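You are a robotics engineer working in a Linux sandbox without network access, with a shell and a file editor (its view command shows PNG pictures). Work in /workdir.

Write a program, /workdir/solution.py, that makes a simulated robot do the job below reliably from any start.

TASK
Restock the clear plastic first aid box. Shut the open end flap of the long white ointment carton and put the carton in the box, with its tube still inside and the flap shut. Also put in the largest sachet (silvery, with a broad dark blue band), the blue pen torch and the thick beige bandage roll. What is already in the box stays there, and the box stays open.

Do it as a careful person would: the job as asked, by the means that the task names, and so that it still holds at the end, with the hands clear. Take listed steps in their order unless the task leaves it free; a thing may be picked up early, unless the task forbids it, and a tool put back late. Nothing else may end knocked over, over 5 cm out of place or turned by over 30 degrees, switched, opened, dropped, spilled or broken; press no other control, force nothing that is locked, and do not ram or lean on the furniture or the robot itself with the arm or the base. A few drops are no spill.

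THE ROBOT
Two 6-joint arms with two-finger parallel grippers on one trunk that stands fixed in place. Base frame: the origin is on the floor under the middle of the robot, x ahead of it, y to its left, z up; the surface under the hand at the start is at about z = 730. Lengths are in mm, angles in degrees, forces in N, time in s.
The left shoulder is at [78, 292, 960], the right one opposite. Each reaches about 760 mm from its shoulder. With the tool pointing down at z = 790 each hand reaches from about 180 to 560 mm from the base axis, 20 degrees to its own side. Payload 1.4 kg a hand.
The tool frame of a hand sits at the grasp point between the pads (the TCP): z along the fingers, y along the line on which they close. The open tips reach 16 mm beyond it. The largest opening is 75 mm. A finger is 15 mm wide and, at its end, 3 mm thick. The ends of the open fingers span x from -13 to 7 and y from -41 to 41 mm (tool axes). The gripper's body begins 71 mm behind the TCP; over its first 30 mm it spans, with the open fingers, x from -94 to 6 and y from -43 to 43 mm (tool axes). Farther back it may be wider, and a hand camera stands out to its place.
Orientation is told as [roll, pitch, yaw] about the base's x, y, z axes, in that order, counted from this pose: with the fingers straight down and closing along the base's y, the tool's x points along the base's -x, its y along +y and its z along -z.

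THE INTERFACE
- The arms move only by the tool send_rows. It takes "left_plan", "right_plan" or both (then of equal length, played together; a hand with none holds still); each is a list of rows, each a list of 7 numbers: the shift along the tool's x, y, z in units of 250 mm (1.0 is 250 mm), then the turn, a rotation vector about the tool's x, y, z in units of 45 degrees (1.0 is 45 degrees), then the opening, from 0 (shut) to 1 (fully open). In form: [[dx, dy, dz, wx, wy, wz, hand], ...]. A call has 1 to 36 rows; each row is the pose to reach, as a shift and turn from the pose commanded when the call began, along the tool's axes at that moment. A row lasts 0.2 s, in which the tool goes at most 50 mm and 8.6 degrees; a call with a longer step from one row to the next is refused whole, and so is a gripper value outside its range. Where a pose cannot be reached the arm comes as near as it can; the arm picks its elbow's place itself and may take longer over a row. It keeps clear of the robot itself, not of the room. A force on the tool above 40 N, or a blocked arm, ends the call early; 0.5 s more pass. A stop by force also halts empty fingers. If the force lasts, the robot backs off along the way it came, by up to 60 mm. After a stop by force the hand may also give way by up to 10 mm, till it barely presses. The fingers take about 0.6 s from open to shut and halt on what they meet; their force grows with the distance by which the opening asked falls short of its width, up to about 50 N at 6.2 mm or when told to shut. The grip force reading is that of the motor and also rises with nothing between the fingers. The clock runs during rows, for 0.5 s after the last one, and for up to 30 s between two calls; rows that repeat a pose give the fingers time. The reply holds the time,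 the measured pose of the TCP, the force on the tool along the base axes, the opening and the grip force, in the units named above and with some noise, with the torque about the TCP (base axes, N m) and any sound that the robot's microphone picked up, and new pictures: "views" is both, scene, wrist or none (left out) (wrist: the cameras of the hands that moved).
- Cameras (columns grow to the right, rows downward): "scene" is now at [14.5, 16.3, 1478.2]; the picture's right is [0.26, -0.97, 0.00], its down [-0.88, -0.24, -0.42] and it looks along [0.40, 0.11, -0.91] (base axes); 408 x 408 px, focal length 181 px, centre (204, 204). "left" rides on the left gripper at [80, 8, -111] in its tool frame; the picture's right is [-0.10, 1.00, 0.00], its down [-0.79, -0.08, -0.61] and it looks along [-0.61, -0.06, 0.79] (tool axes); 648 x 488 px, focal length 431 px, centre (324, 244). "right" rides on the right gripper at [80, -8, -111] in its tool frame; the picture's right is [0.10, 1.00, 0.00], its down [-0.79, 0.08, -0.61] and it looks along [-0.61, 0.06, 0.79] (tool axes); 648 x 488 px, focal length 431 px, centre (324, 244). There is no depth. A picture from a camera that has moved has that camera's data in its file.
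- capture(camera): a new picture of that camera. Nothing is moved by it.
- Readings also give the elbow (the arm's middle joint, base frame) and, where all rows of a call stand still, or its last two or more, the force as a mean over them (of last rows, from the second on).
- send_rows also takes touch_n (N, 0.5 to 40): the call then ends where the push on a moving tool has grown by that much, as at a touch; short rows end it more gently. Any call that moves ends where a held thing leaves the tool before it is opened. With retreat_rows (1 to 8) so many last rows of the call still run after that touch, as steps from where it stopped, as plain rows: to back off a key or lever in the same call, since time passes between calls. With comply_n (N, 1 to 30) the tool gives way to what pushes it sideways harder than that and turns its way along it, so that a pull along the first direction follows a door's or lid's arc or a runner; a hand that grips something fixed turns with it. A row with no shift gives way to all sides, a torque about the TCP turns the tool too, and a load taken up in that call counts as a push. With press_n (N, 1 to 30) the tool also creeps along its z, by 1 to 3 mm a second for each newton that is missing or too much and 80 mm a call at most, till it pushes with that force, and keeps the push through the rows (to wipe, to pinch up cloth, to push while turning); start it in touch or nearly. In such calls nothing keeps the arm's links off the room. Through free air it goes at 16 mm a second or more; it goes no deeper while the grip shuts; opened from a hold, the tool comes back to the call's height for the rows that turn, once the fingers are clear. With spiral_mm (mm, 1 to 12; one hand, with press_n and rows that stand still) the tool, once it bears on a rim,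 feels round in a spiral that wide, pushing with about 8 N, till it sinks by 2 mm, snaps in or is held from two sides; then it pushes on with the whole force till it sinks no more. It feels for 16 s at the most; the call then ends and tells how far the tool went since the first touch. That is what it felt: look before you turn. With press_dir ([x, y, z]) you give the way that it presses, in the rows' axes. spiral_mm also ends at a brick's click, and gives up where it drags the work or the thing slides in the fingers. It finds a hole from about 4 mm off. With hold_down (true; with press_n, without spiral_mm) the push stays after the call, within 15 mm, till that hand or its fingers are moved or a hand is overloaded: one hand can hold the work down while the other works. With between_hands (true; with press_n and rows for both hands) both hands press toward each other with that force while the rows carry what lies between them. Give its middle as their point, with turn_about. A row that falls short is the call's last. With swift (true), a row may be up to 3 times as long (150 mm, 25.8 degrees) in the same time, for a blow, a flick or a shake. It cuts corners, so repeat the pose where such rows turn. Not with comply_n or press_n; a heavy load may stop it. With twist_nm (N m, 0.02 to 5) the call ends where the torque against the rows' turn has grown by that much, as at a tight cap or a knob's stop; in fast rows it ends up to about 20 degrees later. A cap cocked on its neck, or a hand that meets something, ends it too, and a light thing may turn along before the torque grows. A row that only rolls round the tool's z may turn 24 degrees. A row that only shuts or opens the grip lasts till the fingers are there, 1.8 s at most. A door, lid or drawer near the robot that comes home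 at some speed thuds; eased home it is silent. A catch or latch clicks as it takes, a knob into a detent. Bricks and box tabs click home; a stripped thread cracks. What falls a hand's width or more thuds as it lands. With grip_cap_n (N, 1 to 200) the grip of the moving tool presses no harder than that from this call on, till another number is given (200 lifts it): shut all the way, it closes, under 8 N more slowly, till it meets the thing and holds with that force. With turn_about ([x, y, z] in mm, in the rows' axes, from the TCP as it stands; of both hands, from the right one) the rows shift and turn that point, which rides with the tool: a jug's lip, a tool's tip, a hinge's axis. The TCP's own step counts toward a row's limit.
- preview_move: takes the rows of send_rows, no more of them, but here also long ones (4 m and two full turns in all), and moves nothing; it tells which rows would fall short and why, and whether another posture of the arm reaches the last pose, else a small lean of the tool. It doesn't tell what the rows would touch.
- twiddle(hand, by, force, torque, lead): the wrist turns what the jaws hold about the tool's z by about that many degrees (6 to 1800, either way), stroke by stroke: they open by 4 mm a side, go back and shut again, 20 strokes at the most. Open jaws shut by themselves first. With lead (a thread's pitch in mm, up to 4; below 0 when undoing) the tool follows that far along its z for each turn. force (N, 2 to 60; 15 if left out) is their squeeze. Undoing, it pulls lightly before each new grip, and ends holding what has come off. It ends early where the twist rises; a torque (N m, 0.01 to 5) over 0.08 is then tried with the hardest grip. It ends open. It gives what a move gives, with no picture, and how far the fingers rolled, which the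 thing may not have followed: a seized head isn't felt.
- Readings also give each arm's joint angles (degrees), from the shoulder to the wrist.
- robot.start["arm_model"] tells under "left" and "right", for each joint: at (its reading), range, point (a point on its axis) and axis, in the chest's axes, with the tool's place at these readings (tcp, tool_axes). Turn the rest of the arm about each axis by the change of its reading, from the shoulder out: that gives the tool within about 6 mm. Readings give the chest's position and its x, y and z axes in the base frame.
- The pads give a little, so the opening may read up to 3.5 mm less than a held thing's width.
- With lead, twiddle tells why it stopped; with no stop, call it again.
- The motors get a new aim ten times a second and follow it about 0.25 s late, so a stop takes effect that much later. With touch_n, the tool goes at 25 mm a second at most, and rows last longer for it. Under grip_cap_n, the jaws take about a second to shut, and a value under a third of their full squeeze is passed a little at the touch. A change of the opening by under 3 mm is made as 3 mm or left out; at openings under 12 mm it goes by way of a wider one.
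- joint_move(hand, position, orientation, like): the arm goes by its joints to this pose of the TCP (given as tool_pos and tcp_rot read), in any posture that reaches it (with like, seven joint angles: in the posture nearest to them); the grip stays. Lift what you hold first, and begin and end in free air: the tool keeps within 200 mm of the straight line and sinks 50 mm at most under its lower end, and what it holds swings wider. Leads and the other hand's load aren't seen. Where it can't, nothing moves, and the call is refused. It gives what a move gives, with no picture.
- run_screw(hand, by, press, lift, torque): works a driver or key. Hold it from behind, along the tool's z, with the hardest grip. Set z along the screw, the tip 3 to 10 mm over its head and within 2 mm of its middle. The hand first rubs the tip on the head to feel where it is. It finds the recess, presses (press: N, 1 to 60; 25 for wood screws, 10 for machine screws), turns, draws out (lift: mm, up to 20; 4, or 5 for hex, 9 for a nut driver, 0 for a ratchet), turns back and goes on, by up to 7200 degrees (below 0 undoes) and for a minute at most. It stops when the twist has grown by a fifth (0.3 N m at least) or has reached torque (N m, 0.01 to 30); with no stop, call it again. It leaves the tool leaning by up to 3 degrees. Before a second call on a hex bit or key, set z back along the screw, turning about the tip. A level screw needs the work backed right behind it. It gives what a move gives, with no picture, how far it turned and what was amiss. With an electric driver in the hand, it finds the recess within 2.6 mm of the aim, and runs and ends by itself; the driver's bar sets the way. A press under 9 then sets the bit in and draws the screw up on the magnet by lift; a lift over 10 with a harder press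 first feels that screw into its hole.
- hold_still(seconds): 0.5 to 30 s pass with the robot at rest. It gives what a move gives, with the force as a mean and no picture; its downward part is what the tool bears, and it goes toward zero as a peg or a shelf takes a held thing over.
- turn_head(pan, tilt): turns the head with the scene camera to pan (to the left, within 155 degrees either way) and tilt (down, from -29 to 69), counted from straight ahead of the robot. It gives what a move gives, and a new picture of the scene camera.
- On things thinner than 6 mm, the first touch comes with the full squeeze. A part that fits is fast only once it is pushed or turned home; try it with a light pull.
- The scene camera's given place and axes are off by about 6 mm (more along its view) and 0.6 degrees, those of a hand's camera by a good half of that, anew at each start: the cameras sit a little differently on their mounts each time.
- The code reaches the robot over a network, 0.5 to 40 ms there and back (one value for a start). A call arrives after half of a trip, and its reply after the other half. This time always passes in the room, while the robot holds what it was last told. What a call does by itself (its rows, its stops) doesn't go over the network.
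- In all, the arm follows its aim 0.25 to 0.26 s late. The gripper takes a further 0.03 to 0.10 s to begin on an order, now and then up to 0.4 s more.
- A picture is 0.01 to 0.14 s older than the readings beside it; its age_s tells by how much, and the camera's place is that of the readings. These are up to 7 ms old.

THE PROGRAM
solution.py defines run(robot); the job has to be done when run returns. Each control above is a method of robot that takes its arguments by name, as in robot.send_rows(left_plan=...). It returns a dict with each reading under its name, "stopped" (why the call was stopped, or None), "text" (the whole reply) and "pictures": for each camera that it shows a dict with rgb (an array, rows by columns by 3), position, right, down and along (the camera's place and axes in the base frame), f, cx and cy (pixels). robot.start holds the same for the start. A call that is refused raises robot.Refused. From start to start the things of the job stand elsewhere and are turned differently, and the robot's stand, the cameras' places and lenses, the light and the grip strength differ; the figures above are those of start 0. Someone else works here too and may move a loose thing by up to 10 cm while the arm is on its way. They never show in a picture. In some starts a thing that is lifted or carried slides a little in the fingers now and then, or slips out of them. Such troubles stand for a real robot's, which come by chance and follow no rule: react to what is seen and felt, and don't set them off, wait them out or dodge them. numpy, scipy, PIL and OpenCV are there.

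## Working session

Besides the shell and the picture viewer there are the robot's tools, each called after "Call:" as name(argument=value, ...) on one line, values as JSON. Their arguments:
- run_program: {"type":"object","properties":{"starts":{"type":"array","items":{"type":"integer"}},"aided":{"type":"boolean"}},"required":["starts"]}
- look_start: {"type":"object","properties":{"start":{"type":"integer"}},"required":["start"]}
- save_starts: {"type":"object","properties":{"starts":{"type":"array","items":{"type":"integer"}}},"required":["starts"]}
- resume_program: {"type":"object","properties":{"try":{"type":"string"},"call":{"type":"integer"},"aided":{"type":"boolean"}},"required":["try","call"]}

Start 0 reads:
clock: 0.0
left_tool_pos: [282.8, 175.6, 997.3]
left_tcp_rot: [-0.3, 0.2, -0.1]
left_wrist_force: [0.4, 0.0, 0.2]
left_torque: [-0.01, 0.05, -0.03]
left_width: 75.0
left_finger_force: 0.1
left_joint angles: [24.8, 5.0, 0.0, 95.5, 79.6, 89.6, 24.7]
left_elbow: [99.1, 281.7, 1223.0]
right_tool_pos: [257.6, -86.9, 997.5]
right_tcp_rot: [0.5, 0.1, 0.1]
right_wrist_force: [0.1, -0.6, 0.4]
right_torque: [0.03, -0.01, 0.03]
right_width: 75.0
right_finger_force: 0.1
right_joint angles: [41.2, 10.8, 0.0, 88.8, 80.2, 89.5, 41.1]
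right_elbow: [112.0, -254.1, 1219.1]
chest position: [0.0, -0.1, 960.0]
chest axes: [[1.0, 0.0, 0.0], [0.0, 1.0, 0.0], [0.0, 0.0, 1.0]]
head pan, tilt: [15.0, 65.4]
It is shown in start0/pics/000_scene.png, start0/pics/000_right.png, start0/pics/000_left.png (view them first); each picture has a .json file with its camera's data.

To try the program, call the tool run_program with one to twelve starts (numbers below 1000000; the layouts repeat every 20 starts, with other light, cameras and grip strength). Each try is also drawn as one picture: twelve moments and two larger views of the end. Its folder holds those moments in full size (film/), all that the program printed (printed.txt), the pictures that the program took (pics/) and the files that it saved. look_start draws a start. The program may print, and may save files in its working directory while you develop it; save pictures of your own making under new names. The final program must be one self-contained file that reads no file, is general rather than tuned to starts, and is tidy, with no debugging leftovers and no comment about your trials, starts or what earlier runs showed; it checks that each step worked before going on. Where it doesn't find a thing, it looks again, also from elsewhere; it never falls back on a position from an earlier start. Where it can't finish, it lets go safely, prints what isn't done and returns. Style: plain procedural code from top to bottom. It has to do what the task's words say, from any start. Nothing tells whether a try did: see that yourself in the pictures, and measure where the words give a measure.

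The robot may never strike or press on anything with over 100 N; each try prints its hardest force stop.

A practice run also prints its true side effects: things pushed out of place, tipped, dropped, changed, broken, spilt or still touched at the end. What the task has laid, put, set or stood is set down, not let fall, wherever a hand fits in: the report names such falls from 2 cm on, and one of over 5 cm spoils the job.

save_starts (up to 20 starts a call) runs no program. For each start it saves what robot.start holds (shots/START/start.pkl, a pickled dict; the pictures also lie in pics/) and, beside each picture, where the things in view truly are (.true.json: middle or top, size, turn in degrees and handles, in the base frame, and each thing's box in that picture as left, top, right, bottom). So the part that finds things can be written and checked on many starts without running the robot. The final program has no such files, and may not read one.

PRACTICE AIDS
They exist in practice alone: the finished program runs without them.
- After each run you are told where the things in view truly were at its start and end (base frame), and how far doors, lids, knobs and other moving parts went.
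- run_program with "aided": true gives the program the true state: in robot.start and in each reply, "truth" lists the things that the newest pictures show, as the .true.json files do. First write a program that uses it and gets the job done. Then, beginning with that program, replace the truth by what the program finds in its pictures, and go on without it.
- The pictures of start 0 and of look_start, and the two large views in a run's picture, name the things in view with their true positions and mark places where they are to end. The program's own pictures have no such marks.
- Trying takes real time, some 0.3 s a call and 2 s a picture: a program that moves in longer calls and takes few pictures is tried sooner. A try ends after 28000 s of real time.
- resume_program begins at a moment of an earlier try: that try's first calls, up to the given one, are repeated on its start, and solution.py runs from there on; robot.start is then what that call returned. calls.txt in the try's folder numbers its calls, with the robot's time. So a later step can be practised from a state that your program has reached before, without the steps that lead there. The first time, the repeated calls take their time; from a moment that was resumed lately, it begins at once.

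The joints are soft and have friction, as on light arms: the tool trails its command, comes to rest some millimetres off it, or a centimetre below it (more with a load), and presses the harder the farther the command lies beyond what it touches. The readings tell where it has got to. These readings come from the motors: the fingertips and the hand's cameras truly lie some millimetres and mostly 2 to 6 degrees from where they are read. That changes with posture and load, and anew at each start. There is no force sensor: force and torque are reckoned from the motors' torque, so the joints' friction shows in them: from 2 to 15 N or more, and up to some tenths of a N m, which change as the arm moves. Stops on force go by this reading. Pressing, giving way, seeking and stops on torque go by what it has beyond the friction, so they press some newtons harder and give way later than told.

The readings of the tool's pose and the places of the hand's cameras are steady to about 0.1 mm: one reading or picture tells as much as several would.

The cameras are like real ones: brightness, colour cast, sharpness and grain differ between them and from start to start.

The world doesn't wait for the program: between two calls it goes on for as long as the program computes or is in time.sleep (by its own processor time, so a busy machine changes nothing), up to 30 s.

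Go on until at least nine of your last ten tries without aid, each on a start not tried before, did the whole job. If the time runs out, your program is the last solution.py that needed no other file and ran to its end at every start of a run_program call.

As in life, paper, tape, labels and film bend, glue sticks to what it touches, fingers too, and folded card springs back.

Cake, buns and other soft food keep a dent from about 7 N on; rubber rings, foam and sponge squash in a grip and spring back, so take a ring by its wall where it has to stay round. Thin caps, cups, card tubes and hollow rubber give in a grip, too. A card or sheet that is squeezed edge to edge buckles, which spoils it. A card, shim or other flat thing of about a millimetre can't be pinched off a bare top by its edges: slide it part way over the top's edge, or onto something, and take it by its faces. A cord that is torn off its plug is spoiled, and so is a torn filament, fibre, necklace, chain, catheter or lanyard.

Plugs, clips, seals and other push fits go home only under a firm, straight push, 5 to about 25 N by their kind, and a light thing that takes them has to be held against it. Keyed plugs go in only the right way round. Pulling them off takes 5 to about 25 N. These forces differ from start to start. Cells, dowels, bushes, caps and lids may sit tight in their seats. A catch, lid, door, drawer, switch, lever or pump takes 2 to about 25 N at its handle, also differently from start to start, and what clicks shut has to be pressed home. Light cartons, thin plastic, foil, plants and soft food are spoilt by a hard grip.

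```bash
cd /workdir; ls -laR . | head -50; cat start0/pics/*.json; nproc; free -g; python3 -c "import cv2, scipy, numpy; print(cv2.__version__, scipy.__version__, numpy.__version__)"; pip list 2>/dev/null
```

```text
.:
total 16
drwxr-xr-x  4 agent agent 4096 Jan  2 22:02 .
drwxr-xr-x 22 root  root  4096 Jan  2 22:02 ..
drwxr-xr-x  2 agent agent 4096 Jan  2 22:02 pics
drwxr-xr-x  3 agent agent 4096 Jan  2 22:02 start0

./pics:
total 8
drwxr-xr-x 2 agent agent 4096 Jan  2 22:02 .
drwxr-xr-x 4 agent agent 4096 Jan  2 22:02 ..

./start0:
total 12
drwxr-xr-x 3 agent agent 4096 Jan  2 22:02 .
drwxr-xr-x 4 agent agent 4096 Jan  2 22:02 ..
drwxr-xr-x 2 agent agent 4096 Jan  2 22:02 pics

./start0/pics:
total 1140
drwxr-xr-x 2 agent agent   4096 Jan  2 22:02 .
drwxr-xr-x 3 agent agent   4096 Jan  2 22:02 ..
-rw-r--r-- 1 agent agent    197 Jan  1  1970 000_left.json
-rw-r--r-- 1 agent agent 435765 Jan  1  1970 000_left.png
-rw-r--r-- 1 agent agent    196 Jan  1  1970 000_right.json
-rw-r--r-- 1 agent agent 435084 Jan  1  1970 000_right.png
-rw-r--r-- 1 agent agent    192 Jan  1  1970 000_scene.json
-rw-r--r-- 1 agent agent 266774 Jan  1  1970 000_scene.png
{"position": [203.2, 184.3, 1107.8], "right": [0.098, 0.9952, -0.0063], "down": [0.7894, -0.0739, 0.6094], "along": [0.6061, -0.0647, -0.7928], "f": 431.3, "cx": 324.0, "cy": 244.0, "age_s": 0.031}{"position": [178.5, -96.4, 1109.5], "right": [-0.1002, 0.9949, 0.0084], "down": [0.7879, 0.0742, 0.6113], "along": [0.6076, 0.0678, -0.7914], "f": 431.3, "cx": 324.0, "cy": 244.0, "age_s": 0.049}{"position": [14.5, 16.3, 1478.2], "right": [0.2596, -0.9657, 0.0], "down": [-0.878, -0.236, -0.4163], "along": [0.4021, 0.1081, -0.9092], "f": 181.1, "cx": 204.0, "cy": 204.0, "age_s": 0.047}2
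               total        used        free      shared  buff/cache   available
Mem:               3           0           3           0           0           3
Swap:              0           0           0
4.12.0 1.16.1 2.3.5
```

View /workdir/start0/pics/000_scene.png

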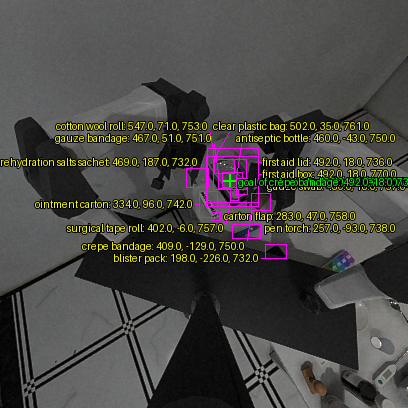

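View /workdir/start0/pics/000_right.png

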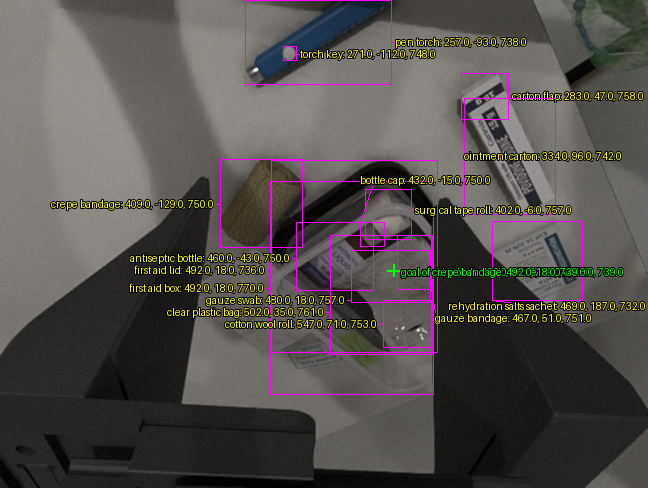

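View /workdir/start0/pics/000_left.png

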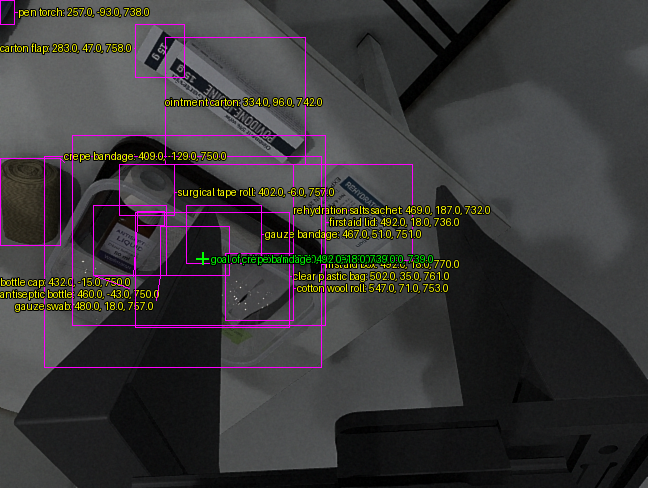

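Call:
save_starts(starts=[0,1,2,3,4,5,6,7,8,9,10,11,12,13,14,15,16,17,18,19])

```text
shots/0: start.pkl, pics/000_scene.true.json, pics/000_right.true.json, pics/000_left.true.json
shots/1: start.pkl, pics/000_scene.true.json, pics/000_right.true.json, pics/000_left.true.json
shots/2: start.pkl, pics/000_scene.true.json, pics/000_right.true.json, pics/000_left.true.json
shots/3: start.pkl, pics/000_scene.true.json, pics/000_right.true.json, pics/000_left.true.json
shots/4: start.pkl, pics/000_scene.true.json, pics/000_right.true.json, pics/000_left.true.json
shots/5: start.pkl, pics/000_scene.true.json, pics/000_right.true.json, pics/000_left.true.json
shots/6: start.pkl, pics/000_scene.true.json, pics/000_right.true.json, pics/000_left.true.json
shots/7: start.pkl, pics/000_scene.true.json, pics/000_right.true.json, pics/000_left.true.json
shots/8: start.pkl, pics/000_scene.true.json, pics/000_right.true.json, pics/000_left.true.json
shots/9: start.pkl, pics/000_scene.true.json, pics/000_right.true.json, pics/000_left.true.json
shots/10: start.pkl, pics/000_scene.true.json, pics/000_right.true.json, pics/000_left.true.json
shots/11: start.pkl, pics/000_scene.true.json, pics/000_right.true.json, pics/000_left.true.json
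shots/12: start.pkl, pics/000_scene.true.json, pics/000_right.true.json, pics/000_left.true.json
shots/13: start.pkl, pics/000_scene.true.json, pics/000_right.true.json, pics/000_left.true.json
shots/14: start.pkl, pics/000_scene.true.json, pics/000_right.true.json, pics/000_left.true.json
shots/15: start.pkl, pics/000_scene.true.json, pics/000_right.true.json, pics/000_left.true.json
shots/16: start.pkl, pics/000_scene.true.json, pics/000_right.true.json, pics/000_left.true.json
shots/17: start.pkl, pics/000_scene.true.json, pics/000_right.true.json, pics/000_left.true.json
shots/18: start.pkl, pics/000_scene.true.json, pics/000_right.true.json, pics/000_left.true.json
shots/19: start.pkl, pics/000_scene.true.json, pics/000_right.true.json, pics/000_left.true.json
```

Call:
look_start(start=1)

```text
clock: 0.0
left_tool_pos: [295.6, 385.3, 997.0]
left_tcp_rot: [0.0, 0.1, -0.1]
left_wrist_force: [-0.4, 0.2, -1.0]
left_torque: [0.0, 0.02, 0.02]
left_width: 75.0
left_finger_force: 0.1
left_joint angles: [-16.9, 4.5, 0.0, 96.1, 79.5, 90.0, -17.0]
left_elbow: [98.9, 312.1, 1223.0]
right_tool_pos: [272.7, 2.5, 998.0]
right_tcp_rot: [0.0, -0.3, 0.4]
right_wrist_force: [1.0, -0.6, -0.3]
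right_torque: [-0.02, -0.02, 0.02]
right_width: 75.0
right_finger_force: 0.1
right_joint angles: [49.8, 29.2, 0.0, 63.5, 87.1, 90.2, 49.5]
right_elbow: [156.0, -185.9, 1190.0]
chest position: [0.0, -0.0, 960.1]
chest axes: [[1.0, 0.0, 0.0], [0.0, 1.0, 0.0], [0.0, 0.0, 1.0]]
head pan, tilt: [38.6, 58.8]
pictures: runs/002_start1/pics/000_scene.png, runs/002_start1/pics/000_right.png, runs/002_start1/pics/000_left.png
```

```bash
cd /workdir; ls -R shots/0 runs; cat shots/0/pics/000_scene.true.json; echo; python3 -c "
import pickle
d=pickle.load(open('shots/0/start.pkl','rb'))
for k,v in d.items():
    if k!='pictures': print(k,':',v)
for k,v in d['pictures'].items(): print(k,{a:(b if a!='rgb' else b.shape) for a,b in v.items()})
"
```

```text
runs:
002_start1

runs/002_start1:
pics

runs/002_start1/pics:
000_left.json
000_left.png
000_right.json
000_right.png
000_scene.json
000_scene.png

shots/0:
pics
start.pkl

shots/0/pics:
000_left.json
000_left.png
000_left.true.json
000_right.json
000_right.png
000_right.true.json
000_scene.json
000_scene.png
000_scene.true.json
{"time_s": 0.0, "things": [{"name": "carton flap", "centre": [283.0, 47.0, 758.0], "handles": [[276.0, 41.0, 760.0]], "moves": "turns", "axis": [-0.69, 0.73, 0.0], "pivot": [291.0, 55.0, 755.0], "now": 100.0, "shut_open": [0.0, 150.0], "box": [211, 212, 220, 220]}, {"name": "ointment carton", "centre": [334.0, 96.0, 742.0], "size": [118.0, 31.0, 25.0], "yaw": -136.0, "tilt": 0, "foot_top_z": [730.0, 755.0], "box": [199, 191, 217, 217]}, {"name": "first aid box", "centre": [492.0, 18.0, 770.0], "size": [162.0, 240.0, 74.0], "yaw": -44.0, "tilt": 0, "foot_top_z": [733.0, 807.0], "box": [207, 148, 258, 202]}, {"name": "rehydration salts sachet", "centre": [469.0, 187.0, 732.0], "corners": [[487.0, 249.0, 731.0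], [405.0, 176.0, 732.0], [451.0, 125.0, 732.0], [533.0, 198.0, 731.0]], "top_z": 734.0, "box": [186, 168, 208, 187]}, {"name": "pen torch", "centre": [257.0, -93.0, 738.0], "size": [123.0, 19.0, 16.0], "yaw": -53.0, "tilt": 0, "foot_top_z": [730.0, 746.0], "box": [232, 224, 260, 238]}, {"name": "crepe bandage", "centre": [409.0, -129.0, 750.0], "corners": [[453.0, -129.0, 751.0], [385.0, -93.0, 752.0], [366.0, -129.0, 754.0], [435.0, -164.0, 751.0]], "top_z": 773.0, "box": [251, 193, 270, 210]}, {"name": "torch key", "centre": [271.0, -112.0, 748.0], "handles": [[271.0, -112.0, 750.0]], "moves": "slides", "axis": [0.0, 0.0, -1.0], "now": -0.0, "shut_open": [0.0, 2.0]}, {"name": "surgical tape roll", "centre": [402.0, -6.0, 757.0], "size": [42.0, 42.0, 25.0], "yaw": 45.0, "tilt": 90, "foot_top_z": [727.0, 786.0], "box": [230, 189, 238, 200]}, {"name": "blister pack", "centre": [198.0, -226.0, 732.0], "size": [64.0, 59.0, 4.0], "yaw": -45.0, "tilt": 0, "foot_top_z": [730.0, 734.0], "box": [265, 244, 286, 258]}, {"name": "bottle cap", "centre": [432.0, -15.0, 750.0], "size": [23.0, 23.0, 14.0], "yaw": 46.0, "tilt": 90, "foot_top_z": [738.0, 761.0]}, {"name": "antiseptic bottle", "centre": [460.0, -43.0, 750.0], "size": [52.0, 28.0, 87.0], "yaw": 46.0, "tilt": 90, "foot_top_z": [736.0, 764.0], "box": [236, 178, 247, 194]}, {"name": "gauze bandage", "centre": [467.0, 51.0, 751.0], "corners": [[501.0, 67.0, 747.0], [482.0, 85.0, 754.0], [433.0, 35.0, 747.0], [452.0, 17.0, 747.0]], "top_z": 765.0, "box": [218, 173, 230, 188]}, {"name": "gauze swab", "centre": [480.0, 18.0, 757.0], "corners": [[525.0, 37.0, 750.0], [463.0, 62.0, 771.0], [437.0, -2.0, 769.0], [500.0, -26.0, 751.0]], "top_z": 771.0, "own_corners": [[437.0, -2.0, 769.0], [500.0, -26.0, 751.0], [525.0, 37.0, 750.0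], [463.0, 62.0, 771.0]], "lies_open": 1.0, "box": [222, 172, 242, 187]}, {"name": "clear plastic bag", "centre": [502.0, 35.0, 761.0], "corners": [[589.0, 37.0, 775.0], [512.0, 122.0, 781.0], [407.0, 17.0, 777.0], [496.0, -53.0, 764.0]], "top_z": 781.0, "box": [213, 159, 246, 189]}, {"name": "first aid lid", "centre": [492.0, 18.0, 736.0], "size": [170.0, 248.0, 12.0], "yaw": 136.0, "tilt": 180, "foot_top_z": [730.0, 742.0], "box": [206, 156, 258, 206]}, {"name": "cotton wool roll", "centre": [547.0, 71.0, 753.0], "corners": [[592.0, 45.0, 755.0], [519.0, 116.0, 749.0], [502.0, 98.0, 755.0], [568.0, 28.0, 751.0]], "top_z": 768.0, "box": [214, 159, 234, 173]}]}
stopped : None
text : clock: 0.0
left_tool_pos: [282.8, 175.6, 997.3]
left_tcp_rot: [-0.3, 0.2, -0.1]
left_wrist_force: [0.4, 0.0, 0.2]
left_torque: [-0.01, 0.05, -0.03]
left_width: 75.0
left_finger_force: 0.1
left_joint angles: [24.8, 5.0, 0.0, 95.5, 79.6, 89.6, 24.7]
left_elbow: [99.1, 281.7, 1223.0]
right_tool_pos: [257.6, -86.9, 997.5]
right_tcp_rot: [0.5, 0.1, 0.1]
right_wrist_force: [0.1, -0.6, 0.4]
right_torque: [0.03, -0.01, 0.03]
right_width: 75.0
right_finger_force: 0.1
right_joint angles: [41.2, 10.8, 0.0, 88.8, 80.2, 89.5, 41.1]
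right_elbow: [112.0, -254.1, 1219.1]
chest position: [0.0, -0.1, 960.0]
chest axes: [[1.0, 0.0, 0.0], [0.0, 1.0, 0.0], [0.0, 0.0, 1.0]]
head pan, tilt: [15.0, 65.4]
clock : 0.0
left_tool_pos : [282.8, 175.6, 997.3]
left_tcp_rot : [-0.3, 0.2, -0.1]
left_wrist_force : [0.4, 0.0, 0.2]
left_torque : [-0.01, 0.05, -0.03]
left_width : 75.0
left_finger_force : 0.1
left_joint angles : [24.8, 5.0, 0.0, 95.5, 79.6, 89.6, 24.7]
left_elbow : [99.1, 281.7, 1223.0]
right_tool_pos : [257.6, -86.9, 997.5]
right_tcp_rot : [0.5, 0.1, 0.1]
right_wrist_force : [0.1, -0.6, 0.4]
right_torque : [0.03, -0.01, 0.03]
right_width : 75.0
right_finger_force : 0.1
right_joint angles : [41.2, 10.8, 0.0, 88.8, 80.2, 89.5, 41.1]
right_elbow : [112.0, -254.1, 1219.1]
chest position : [0.0, -0.1, 960.0]
chest axes : [[1.0, 0.0, 0.0], [0.0, 1.0, 0.0], [0.0, 0.0, 1.0]]
head pan, tilt : [15.0, 65.4]
arm_model : {'left': {'at': [24.79, 5.0, 0.0, 95.52, 79.56, 89.62, 24.71], 'range': [[-148.0, 173.0], [-88.0, 118.0], [0.0, 0.0], [2.0, 175.0], [-88.0, 88.0], [2.0, 178.0], [-118.0, 118.0]], 'point': [[60.0, 300.0, -40.9], [78.1, 291.6, 0.0], [78.1, 291.6, 0.0], [99.0, 282.0, 263.0], [327.7, 176.4, 277.3], [363.4, 159.9, 203.2], [327.4, 176.2, 168.0]], 'axis': [[0.0, 0.0, -1.0], [0.4193, 0.9078, 0.0], [0.0, 0.0, 0.0], [0.4193, 0.9078, 0.0], [0.4193, 0.9078, 0.0], [0.9078, -0.4193, -0.0014], [0.0041, 0.0055, 1.0]], 'slides': [False, False, False, False, False, False, False], 'tcp': [282.9, 175.6, 37.1], 'tool_axes': [[-1.0, 0.0013, 0.0041], [0.0013, 1.0, -0.0055], [-0.0041, -0.0055, -1.0]]}, 'right': {'at': [41.16, 10.82, 0.0, 88.76, 80.17, 89.53, 41.05], 'range': [[-148.0, 173.0], [-88.0, 118.0], [0.0, 0.0], [2.0, 175.0], [-88.0, 88.0], [2.0, 178.0], [-118.0, 118.0]], 'point': [[60.0, -300.0, -40.9], [75.0, -286.8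, 0.0], [75.0, -286.8, 0.0], [112.4, -254.2, 259.3], [301.8, -88.6, 277.7], [331.8, -62.4, 203.9], [301.9, -88.1, 168.4]], 'axis': [[0.0, 0.0, 1.0], [-0.6582, 0.7529, 0.0], [0.0, 0.0, 0.0], [-0.6582, 0.7529, 0.0], [-0.6582, 0.7529, 0.0], [-0.7529, -0.6581, -0.0043], [-0.0021, 0.009, -1.0]], 'slides': [False, False, False, False, False, False, False], 'tcp': [257.7, -87.0, 37.5], 'tool_axes': [[-1.0, -0.0019, 0.0021], [-0.0018, 1.0, 0.009], [-0.0021, 0.009, -1.0]]}}
scene {'position': array([  14.5,   16.3, 1478.2]), 'right': array([ 0.2596, -0.9657,  0.    ]), 'down': array([-0.878 , -0.236 , -0.4163]), 'along': array([ 0.4021,  0.1081, -0.9092]), 'f': 181.1, 'cx': 204.0, 'cy': 204.0, 'age_s': 0.047, 'rgb': (408, 408, 3)}
right {'position': array([ 178.5,  -96.4, 1109.5]), 'right': array([-0.1002,  0.9949,  0.0084]), 'down': array([0.7879, 0.0742, 0.6113]), 'along': array([ 0.6076,  0.0678, -0.7914]), 'f': 431.3, 'cx': 324.0, 'cy': 244.0, 'age_s': 0.049, 'rgb': (488, 648, 3)}
left {'position': array([ 203.2,  184.3, 1107.8]), 'right': array([ 0.098 ,  0.9952, -0.0063]), 'down': array([ 0.7894, -0.0739,  0.6094]), 'along': array([ 0.6061, -0.0647, -0.7928]), 'f': 431.3, 'cx': 324.0, 'cy': 244.0, 'age_s': 0.031, 'rgb': (488, 648, 3)}
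```

View /workdir/runs/002_start1/pics/000_right.png

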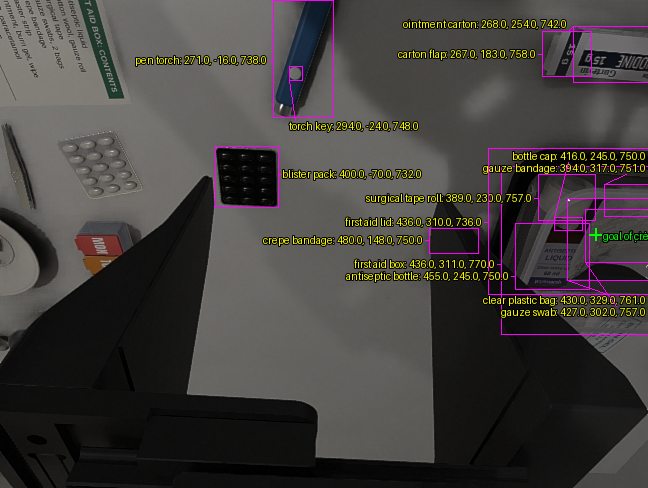

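```bash
cd /workdir; mkdir -p dev; cat > dev/lay.py <<'E'
import json,pickle,numpy as np
for s in range(20):
    T={}
    for c in ['scene','left','right']:
        for t in json.load(open(f'shots/{s}/pics/000_{c}.true.json'))['things']:
            T[t['name']]=t
    d=pickle.load(open(f'shots/{s}/start.pkl','rb'))
    print('START',s,'L',d['left_tool_pos'],'R',d['right_tool_pos'],'head',d['head pan, tilt'], d['pictures']['left']['f'],d['pictures']['right']['f'],d['pictures']['scene']['f'], d['pictures']['scene']['position'])
    for n in ['first aid box','ointment carton','carton flap','rehydration salts sachet','pen torch','crepe bandage']:
        t=T.get(n)
        if t is None: print('   ',n,'missing');continue
        print('   ',n[:14],t['centre'],t.get('size',''),t.get('yaw',''),t.get('now',''),t.get('corners',''),t.get('top_z',''))
    print('    others',[n for n in T if n not in ['first aid box','ointment carton','carton flap','rehydration salts sachet','pen torch','crepe bandage','torch key','surgical tape roll','bottle cap','antiseptic bottle','gauze bandage','gauze swab','clear plastic bag','first aid lid','cotton wool roll']])
E
python3 dev/lay.py
```

```text
START 0 L [282.8, 175.6, 997.3] R [257.6, -86.9, 997.5] head [15.0, 65.4] 431.3 431.3 181.1 [  14.5   16.3 1478.2]
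    first aid box [492.0, 18.0, 770.0] [162.0, 240.0, 74.0] -44.0   
    ointment carto [334.0, 96.0, 742.0] [118.0, 31.0, 25.0] -136.0   
    carton flap [283.0, 47.0, 758.0]   100.0  
    rehydration sa [469.0, 187.0, 732.0]    [[487.0, 249.0, 731.0], [405.0, 176.0, 732.0], [451.0, 125.0, 732.0], [533.0, 198.0, 731.0]] 734.0
    pen torch [257.0, -93.0, 738.0] [123.0, 19.0, 16.0] -53.0   
    crepe bandage [409.0, -129.0, 750.0]    [[453.0, -129.0, 751.0], [385.0, -93.0, 752.0], [366.0, -129.0, 754.0], [435.0, -164.0, 751.0]] 773.0
    others ['blister pack']
START 1 L [295.6, 385.3, 997.0] R [272.7, 2.5, 998.0] head [38.6, 58.8] 431.3 431.3 180.4 [   9.5   44.3 1486. ]
    first aid box [436.0, 311.0, 770.0] [162.0, 240.0, 74.0] 1.0   
    ointment carto [268.0, 254.0, 742.0] [118.0, 31.0, 25.0] -91.0   
    carton flap [267.0, 183.0, 758.0]   100.0  
    rehydration sa [300.0, 414.0, 732.0]    [[268.0, 471.0, 731.0], [262.0, 361.0, 732.0], [331.0, 357.0, 732.0], [337.0, 467.0, 731.0]] 734.0
    pen torch [271.0, -16.0, 738.0] [123.0, 19.0, 16.0] -18.0   
    crepe bandage [480.0, 148.0, 750.0]    [[512.0, 179.0, 751.0], [438.0, 157.0, 752.0], [450.0, 117.0, 754.0], [524.0, 141.0, 751.0]] 773.0
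    others ['blister pack']
START 2 L [297.1, 455.7, 996.4] R [272.4, 13.7, 996.2] head [24.5, 68.8] 431.3 431.3 156.9 [   6.8   24.1 1474.7]
    first aid box [386.0, 361.0, 770.0] [162.0, 240.0, 74.0] 1.0   
    ointment carto [218.0, 304.0, 742.0] [118.0, 31.0, 25.0] -91.0   
    carton flap [217.0, 233.0, 758.0]   100.0  
    rehydration sa [250.0, 464.0, 732.0]    [[218.0, 521.0, 731.0], [212.0, 411.0, 732.0], [281.0, 407.0, 732.0], [287.0, 517.0, 731.0]] 734.0
    pen torch [214.0, 31.0, 738.0] [123.0, 19.0, 16.0] -87.0   
    crepe bandage [430.0, 198.0, 750.0]    [[462.0, 229.0, 751.0], [388.0, 207.0, 752.0], [400.0, 167.0, 754.0], [474.0, 191.0, 751.0]] 773.0
    others ['blister pack']
START 3 L [268.3, 54.3, 998.0] R [308.4, -297.8, 996.1] head [-8.4, 58.0] 431.3 431.3 199.8 [  25.2  -10.5 1487. ]
    first aid box [563.0, -53.0, 770.0] [162.0, 240.0, 74.0] -44.0   
    ointment carto [405.0, 25.0, 742.0] [118.0, 31.0, 25.0] -136.0   
    carton flap [354.0, -24.0, 758.0]   100.0  
    rehydration sa [540.0, 116.0, 732.0]    [[558.0, 179.0, 731.0], [476.0, 105.0, 732.0], [522.0, 54.0, 732.0], [604.0, 127.0, 731.0]] 734.0
    pen torch [211.0, -190.0, 738.0] [123.0, 19.0, 16.0] 18.0   
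    crepe bandage [480.0, -199.0, 750.0]    [[524.0, -200.0, 751.0], [456.0, -163.0, 752.0], [436.0, -200.0, 754.0], [505.0, -235.0, 751.0]] 773.0
    others ['blister pack', 'Monday lid', 'Tuesday lid', 'Wednesday lid', 'Thursday lid', 'Friday lid', 'pill box', 'Saturday lid']
START 4 L [293.1, 162.1, 997.7] R [306.0, -297.7, 996.6] head [-4.5, 54.2] 431.3 431.3 200.5 [  30.1   -6.  1491.9]
    first aid box [528.0, 53.0, 770.0] [162.0, 240.0, 74.0] -44.0   
    ointment carto [369.0, 131.0, 742.0] [118.0, 31.0, 25.0] -136.0   
    carton flap [318.0, 83.0, 758.0]   100.0  
    rehydration sa [505.0, 222.0, 732.0]    [[522.0, 285.0, 731.0], [441.0, 211.0, 732.0], [487.0, 160.0, 732.0], [568.0, 234.0, 731.0]] 734.0
    pen torch [303.0, -38.0, 738.0] [123.0, 19.0, 16.0] -93.0   
    crepe bandage [445.0, -93.0, 750.0]    [[489.0, -94.0, 751.0], [421.0, -57.0, 752.0], [401.0, -94.0, 754.0], [470.0, -129.0, 751.0]] 773.0
    others ['Wednesday lid', 'Thursday lid', 'Tuesday lid', 'Friday lid', 'Saturday lid', 'pill box', 'Sunday lid', 'blister pack']
START 5 L [261.6, 86.2, 1029.0] R [296.4, -151.1, 997.2] head [-0.6, 62.5] 431.3 431.3 190.9 [ 2.0500e+01 -7.0000e-01  1.4815e+03]
    first aid box [528.0, -17.0, 770.0] [162.0, 240.0, 74.0] -44.0   
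    ointment carto [369.0, 61.0, 742.0] [118.0, 31.0, 25.0] -136.0   
    carton flap [318.0, 12.0, 758.0]   100.0  
    rehydration sa [504.0, 152.0, 732.0]    [[522.0, 214.0, 731.0], [441.0, 141.0, 732.0], [487.0, 89.0, 732.0], [568.0, 163.0, 731.0]] 734.0
    pen torch [266.0, -24.0, 738.0] [123.0, 19.0, 16.0] 145.0   
    crepe bandage [445.0, -164.0, 750.0]    [[489.0, -165.0, 751.0], [421.0, -128.0, 752.0], [401.0, -165.0, 754.0], [470.0, -200.0, 751.0]] 773.0
    others ['blister pack', 'Tuesday lid']
START 6 L [294.9, 263.8, 997.5] R [269.6, -19.0, 997.8] head [6.7, 63.6] 431.3 431.3 205.8 [  18.5    7.6 1480.3]
    first aid box [536.0, 211.0, 770.0] [162.0, 240.0, 74.0] 1.0   
    ointment carto [368.0, 154.0, 742.0] [118.0, 31.0, 25.0] -91.0   
    carton flap [367.0, 83.0, 758.0]   100.0  
    rehydration sa [400.0, 314.0, 732.0]    [[368.0, 371.0, 731.0], [362.0, 261.0, 732.0], [431.0, 257.0, 732.0], [437.0, 367.0, 731.0]] 734.0
    pen torch [397.0, -135.0, 738.0] [123.0, 19.0, 16.0] -20.0   
    crepe bandage [580.0, 48.0, 750.0]    [[612.0, 79.0, 751.0], [538.0, 57.0, 752.0], [550.0, 17.0, 754.0], [624.0, 41.0, 751.0]] 773.0
    others ['blister pack']
START 7 L [293.8, 154.6, 997.3] R [266.2, -61.7, 997.7] head [-1.1, 58.8] 431.3 431.3 161.6 [ 2.5000e+01 -1.3000e+00  1.4859e+03]
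    first aid box [492.0, 18.0, 770.0] [162.0, 240.0, 74.0] -44.0   
    ointment carto [334.0, 96.0, 742.0] [118.0, 31.0, 25.0] -136.0   
    carton flap [283.0, 47.0, 758.0]   100.0  
    rehydration sa [469.0, 187.0, 732.0]    [[487.0, 249.0, 731.0], [405.0, 176.0, 732.0], [451.0, 125.0, 732.0], [533.0, 198.0, 731.0]] 734.0
    pen torch [292.0, -89.0, 738.0] [123.0, 19.0, 16.0] -161.0   
    crepe bandage [409.0, -129.0, 750.0]    [[453.0, -129.0, 751.0], [385.0, -93.0, 752.0], [366.0, -129.0, 754.0], [435.0, -164.0, 751.0]] 773.0
    others ['blister pack']
START 8 L [329.9, 309.3, 997.2] R [268.0, -46.9, 997.3] head [17.7, 68.1] 431.3 431.3 159.9 [  10.6   18.1 1474.3]
    first aid box [536.0, 211.0, 770.0] [162.0, 240.0, 74.0] 1.0   
    ointment carto [368.0, 154.0, 742.0] [118.0, 31.0, 25.0] -91.0   
    carton flap [367.0, 83.0, 758.0]   100.0  
    rehydration sa [400.0, 314.0, 732.0]    [[368.0, 371.0, 731.0], [362.0, 261.0, 732.0], [431.0, 257.0, 732.0], [437.0, 367.0, 731.0]] 734.0
    pen torch [362.0, -110.0, 738.0] [123.0, 19.0, 16.0] -82.0   
    crepe bandage [580.0, 48.0, 750.0]    [[612.0, 79.0, 751.0], [538.0, 57.0, 752.0], [550.0, 17.0, 754.0], [624.0, 41.0, 751.0]] 773.0
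    others ['blister pack', 'wipe sachet']
START 9 L [260.4, 80.0, 997.4] R [294.3, -152.2, 996.8] head [8.2, 63.9] 431.3 431.3 181.3 [  18.     9.3 1479.9]
    first aid box [528.0, -17.0, 770.0] [162.0, 240.0, 74.0] -44.0   
    ointment carto [369.0, 61.0, 742.0] [118.0, 31.0, 25.0] -136.0   
    carton flap [318.0, 12.0, 758.0]   100.0  
    rehydration sa [504.0, 152.0, 732.0]    [[522.0, 214.0, 731.0], [441.0, 141.0, 732.0], [487.0, 89.0, 732.0], [568.0, 163.0, 731.0]] 734.0
    pen torch [236.0, -114.0, 738.0] [123.0, 19.0, 16.0] -90.0   
    crepe bandage [445.0, -164.0, 750.0]    [[489.0, -165.0, 751.0], [421.0, -128.0, 752.0], [401.0, -165.0, 754.0], [470.0, -200.0, 751.0]] 773.0
    others ['blister pack', 'Tuesday lid']
START 10 L [266.4, 56.3, 997.7] R [305.3, -301.6, 995.9] head [1.6, 63.3] 431.3 431.3 195.5 [  19.4    1.8 1480.5]
    first aid box [563.0, -53.0, 770.0] [162.0, 240.0, 74.0] -44.0   
    ointment carto [405.0, 25.0, 742.0] [118.0, 31.0, 25.0] -136.0   
    carton flap [354.0, -24.0, 758.0]   100.0  
    rehydration sa [540.0, 116.0, 732.0]    [[558.0, 179.0, 731.0], [476.0, 105.0, 732.0], [522.0, 54.0, 732.0], [604.0, 127.0, 731.0]] 734.0
    pen torch [374.0, -211.0, 738.0] [123.0, 19.0, 16.0] 100.0   
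    crepe bandage [480.0, -199.0, 750.0]    [[524.0, -200.0, 751.0], [456.0, -163.0, 752.0], [436.0, -200.0, 754.0], [505.0, -235.0, 751.0]] 773.0
    others ['blister pack', 'Monday lid', 'Tuesday lid', 'Wednesday lid', 'Thursday lid', 'Friday lid', 'pill box', 'Saturday lid']
START 11 L [299.8, 150.3, 997.0] R [287.6, -168.8, 997.1] head [3.4, 60.7] 431.3 431.3 181.6 [  22.6    4.  1483.7]
    first aid box [528.0, -17.0, 770.0] [162.0, 240.0, 74.0] -44.0   
    ointment carto [369.0, 61.0, 742.0] [118.0, 31.0, 25.0] -136.0   
    carton flap [318.0, 12.0, 758.0]   100.0  
    rehydration sa [504.0, 152.0, 732.0]    [[522.0, 214.0, 731.0], [441.0, 141.0, 732.0], [487.0, 89.0, 732.0], [568.0, 163.0, 731.0]] 734.0
    pen torch [268.0, -148.0, 738.0] [123.0, 19.0, 16.0] -109.0   
    crepe bandage [445.0, -164.0, 750.0]    [[489.0, -165.0, 751.0], [421.0, -128.0, 752.0], [401.0, -165.0, 754.0], [470.0, -200.0, 751.0]] 773.0
    others ['blister pack', 'Tuesday lid', 'Wednesday lid']
START 12 L [283.1, 178.1, 996.7] R [267.5, -47.5, 997.1] head [7.5, 58.4] 431.3 431.3 184.2 [  25.     9.3 1486.5]
    first aid box [536.0, 211.0, 770.0] [162.0, 240.0, 74.0] 1.0   
    ointment carto [368.0, 154.0, 742.0] [118.0, 31.0, 25.0] -91.0   
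    carton flap [367.0, 83.0, 758.0]   100.0  
    rehydration sa [400.0, 314.0, 732.0]    [[368.0, 371.0, 731.0], [362.0, 261.0, 732.0], [431.0, 257.0, 732.0], [437.0, 367.0, 731.0]] 734.0
    pen torch [367.0, -190.0, 738.0] [123.0, 19.0, 16.0] -70.0   
    crepe bandage [580.0, 48.0, 750.0]    [[612.0, 79.0, 751.0], [538.0, 57.0, 752.0], [550.0, 17.0, 754.0], [624.0, 41.0, 751.0]] 773.0
    others ['blister pack']
START 13 L [306.2, 130.5, 997.6] R [300.2, -143.6, 997.3] head [-9.8, 61.9] 431.3 431.3 163.2 [  20.3  -11.5 1482.2]
    first aid box [528.0, -17.0, 770.0] [162.0, 240.0, 74.0] -44.0   
    ointment carto [369.0, 61.0, 742.0] [118.0, 31.0, 25.0] -136.0   
    carton flap [318.0, 12.0, 758.0]   100.0  
    rehydration sa [504.0, 152.0, 732.0]    [[522.0, 214.0, 731.0], [441.0, 141.0, 732.0], [487.0, 89.0, 732.0], [568.0, 163.0, 731.0]] 734.0
    pen torch [210.0, -66.0, 738.0] [123.0, 19.0, 16.0] 83.0   
    crepe bandage [445.0, -164.0, 750.0]    [[489.0, -165.0, 751.0], [421.0, -128.0, 752.0], [401.0, -165.0, 754.0], [470.0, -200.0, 751.0]] 773.0
    others ['blister pack']
START 14 L [294.7, 157.8, 997.5] R [263.2, -69.6, 997.9] head [8.4, 61.4] 431.3 431.3 202.0 [  21.1    9.9 1482.8]
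    first aid box [492.0, 18.0, 770.0] [162.0, 240.0, 74.0] -44.0   
    ointment carto [334.0, 96.0, 742.0] [118.0, 31.0, 25.0] -136.0   
    carton flap [283.0, 47.0, 758.0]   100.0  
    rehydration sa [469.0, 187.0, 732.0]    [[487.0, 250.0, 731.0], [405.0, 176.0, 732.0], [451.0, 125.0, 732.0], [533.0, 198.0, 731.0]] 734.0
    pen torch [324.0, -104.0, 738.0] [123.0, 19.0, 16.0] 58.0   
    crepe bandage [409.0, -128.0, 750.0]    [[453.0, -129.0, 751.0], [385.0, -92.0, 752.0], [366.0, -129.0, 754.0], [435.0, -164.0, 751.0]] 773.0
    others ['blister pack']
START 15 L [314.7, 114.3, 998.2] R [294.8, -155.3, 1021.7] head [-2.9, 57.4] 431.3 431.3 179.7 [  26.6   -3.7 1487.8]
    first aid box [492.0, -53.0, 770.0] [162.0, 240.0, 74.0] -44.0   
    ointment carto [334.0, 25.0, 742.0] [118.0, 31.0, 25.0] -136.0   
    carton flap [283.0, -24.0, 758.0]   100.0  
    rehydration sa [469.0, 116.0, 732.0]    [[487.0, 179.0, 731.0], [405.0, 105.0, 732.0], [451.0, 54.0, 732.0], [533.0, 127.0, 731.0]] 734.0
    pen torch [233.0, -119.0, 738.0] [123.0, 19.0, 16.0] -1.0   
    crepe bandage [409.0, -199.0, 750.0]    [[453.0, -200.0, 751.0], [385.0, -163.0, 752.0], [366.0, -200.0, 754.0], [435.0, -235.0, 751.0]] 773.0
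    others ['blister pack']
START 16 L [252.3, 304.9, 996.3] R [272.5, 0.3, 997.9] head [20.8, 68.7] 431.3 431.3 165.4 [   8.3   20.6 1474.8]
    first aid box [436.0, 311.0, 770.0] [162.0, 240.0, 74.0] 1.0   
    ointment carto [268.0, 254.0, 742.0] [118.0, 31.0, 25.0] -91.0   
    carton flap [267.0, 183.0, 758.0]   100.0  
    rehydration sa [300.0, 414.0, 732.0]    [[268.0, 471.0, 731.0], [262.0, 361.0, 732.0], [331.0, 357.0, 732.0], [337.0, 467.0, 731.0]] 734.0
    pen torch [293.0, -53.0, 738.0] [123.0, 19.0, 16.0] 175.0   
    crepe bandage [480.0, 148.0, 750.0]    [[512.0, 179.0, 751.0], [438.0, 157.0, 752.0], [450.0, 117.0, 754.0], [524.0, 141.0, 751.0]] 773.0
    others ['blister pack']
START 17 L [311.6, 116.2, 997.8] R [305.3, -299.5, 996.4] head [-17.7, 57.2] 431.3 431.3 173.6 [  23.5  -22.2 1488. ]
    first aid box [563.0, -53.0, 770.0] [162.0, 240.0, 74.0] -44.0   
    ointment carto [405.0, 25.0, 742.0] [118.0, 31.0, 25.0] -136.0   
    carton flap [354.0, -24.0, 758.0]   100.0  
    rehydration sa [540.0, 116.0, 732.0]    [[558.0, 179.0, 731.0], [476.0, 105.0, 732.0], [522.0, 54.0, 732.0], [604.0, 127.0, 731.0]] 734.0
    pen torch [219.0, -120.0, 738.0] [123.0, 19.0, 16.0] -5.0   
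    crepe bandage [480.0, -199.0, 750.0]    [[524.0, -200.0, 751.0], [456.0, -163.0, 752.0], [436.0, -200.0, 754.0], [505.0, -235.0, 751.0]] 773.0
    others ['blister pack', 'Monday lid', 'Tuesday lid', 'Wednesday lid', 'Thursday lid', 'Friday lid', 'pill box', 'Saturday lid', 'Sunday lid']
START 18 L [275.0, 189.2, 1019.8] R [267.3, -48.3, 997.7] head [0.8, 52.9] 431.3 431.3 166.9 [3.1700e+01 1.1000e+00 1.4936e+03]
    first aid box [536.0, 211.0, 770.0] [162.0, 240.0, 74.0] 1.0   
    ointment carto [368.0, 154.0, 742.0] [118.0, 31.0, 25.0] -91.0   
    carton flap [367.0, 83.0, 758.0]   100.0  
    rehydration sa [400.0, 314.0, 732.0]    [[368.0, 371.0, 731.0], [362.0, 261.0, 732.0], [431.0, 257.0, 732.0], [437.0, 367.0, 731.0]] 734.0
    pen torch [321.0, -148.0, 738.0] [123.0, 19.0, 16.0] -77.0   
    crepe bandage [580.0, 48.0, 750.0]    [[612.0, 79.0, 751.0], [538.0, 57.0, 752.0], [550.0, 17.0, 754.0], [624.0, 41.0, 751.0]] 773.0
    others ['blister pack']
START 19 L [264.9, 69.1, 1024.1] R [331.4, -213.0, 997.2] head [-0.6, 68.2] 431.3 431.3 166.6 [ 1.2800e+01 -7.0000e-01  1.4753e+03]
    first aid box [528.0, -88.0, 770.0] [162.0, 240.0, 74.0] -44.0   
    ointment carto [369.0, -10.0, 742.0] [118.0, 31.0, 25.0] -136.0   
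    carton flap [318.0, -59.0, 758.0]   100.0  
    rehydration sa [505.0, 81.0, 732.0]    [[522.0, 143.0, 731.0], [441.0, 70.0, 732.0], [487.0, 19.0, 732.0], [568.0, 92.0, 731.0]] 734.0
    pen torch [281.0, -238.0, 738.0] [123.0, 19.0, 16.0] -89.0   
    crepe bandage [445.0, -235.0, 750.0]    [[489.0, -236.0, 751.0], [421.0, -199.0, 752.0], [401.0, -235.0, 754.0], [470.0, -270.0, 751.0]] 773.0
    others ['blister pack', 'plaster strip']
```

```bash
cd /workdir; cat > dev/mont.py <<'E'
import pickle,numpy as np,cv2,sys
def norm(im):
    im=im.astype(np.float32); p=np.percentile(im,99); return np.clip((im/p)**0.8*255,0,255).astype(np.uint8)
for k in range(2):
    ims=[]
    for s in range(k*10,k*10+10):
        d=pickle.load(open(f'shots/{s}/start.pkl','rb'))
        im=norm(d['pictures']['scene']['rgb'])
        im=cv2.resize(im[100:320,90:320],None,fx=1.7,fy=1.7,interpolation=cv2.INTER_CUBIC)
        cv2.putText(im,str(s),(5,20),0,0.7,(255,0,0),2)
        ims.append(im)
    M=np.vstack([np.hstack(ims[:5]),np.hstack(ims[5:])])
    cv2.imwrite(f'dev/scene{k}.png',M[...,::-1])
E
python3 dev/mont.py
```

```text
(no output)
```

View /workdir/dev/scene0.png

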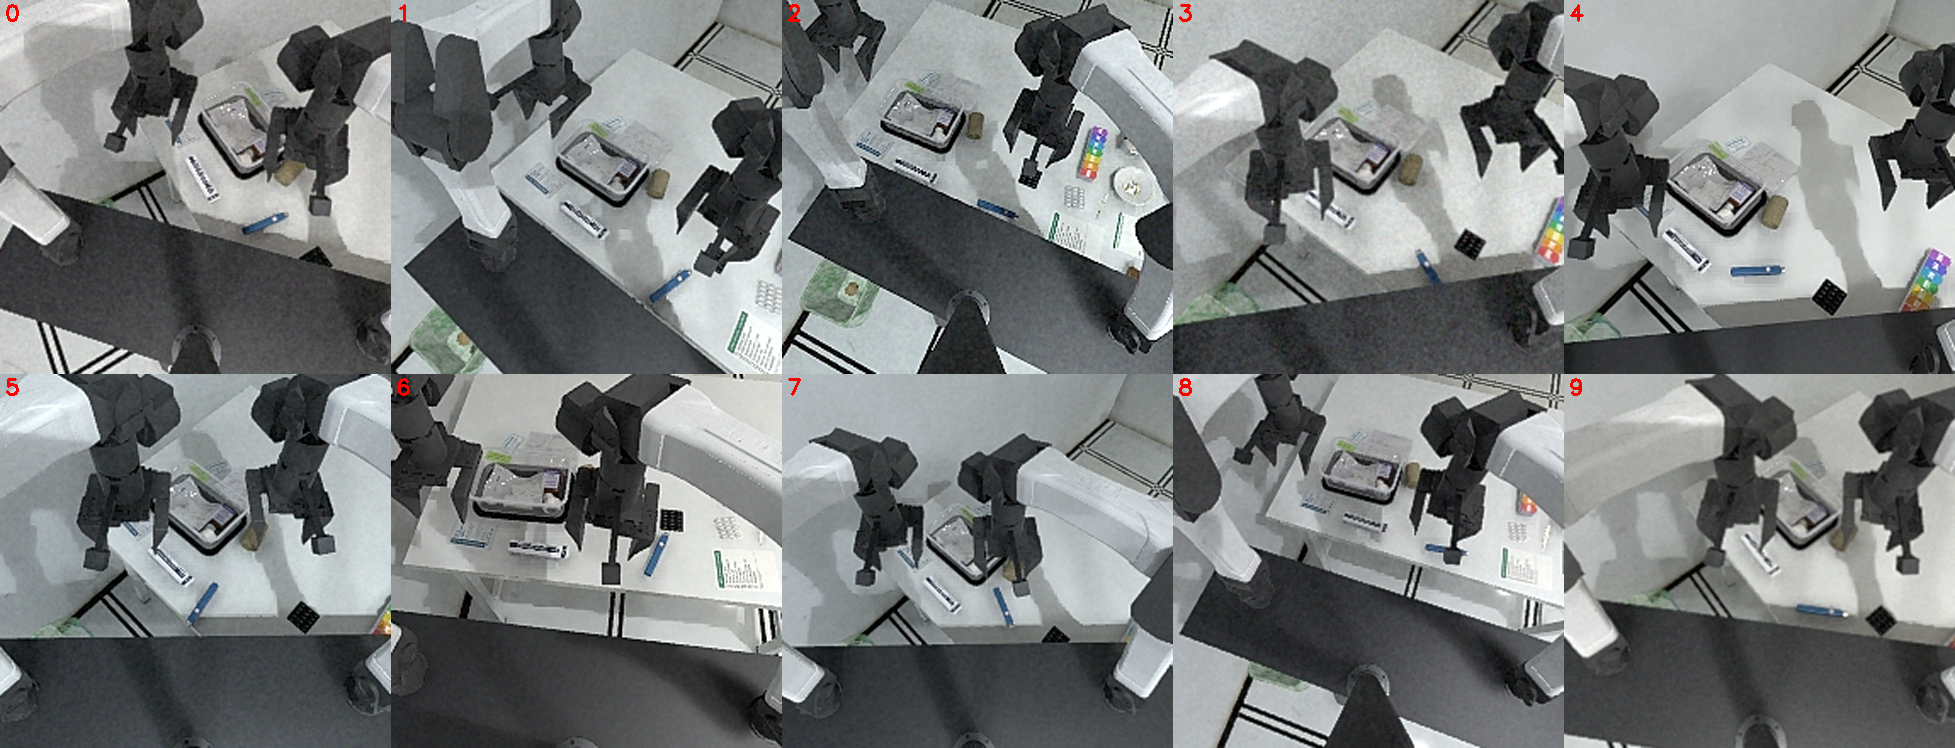

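```bash
cd /workdir; cat > dev/mont2.py <<'E'
import pickle,numpy as np,cv2,sys
def norm(im):
    im=im.astype(np.float32); p=np.percentile(im,99); return np.clip((im/p)**0.8*255,0,255).astype(np.uint8)
ims=[]
for s,c in [(0,'right'),(2,'left'),(3,'left'),(4,'right'),(6,'left'),(17,'right')]:
    d=pickle.load(open(f'shots/{s}/start.pkl','rb'))
    im=norm(d['pictures'][c]['rgb']).copy()
    cv2.putText(im,f'{s}{c}',(5,20),0,0.7,(255,0,0),2)
    ims.append(im)
M=np.vstack([np.hstack(ims[:3]),np.hstack(ims[3:])])
cv2.imwrite(f'dev/w.png',M[...,::-1])
E
python3 dev/mont2.py
```

```text
(no output)
```

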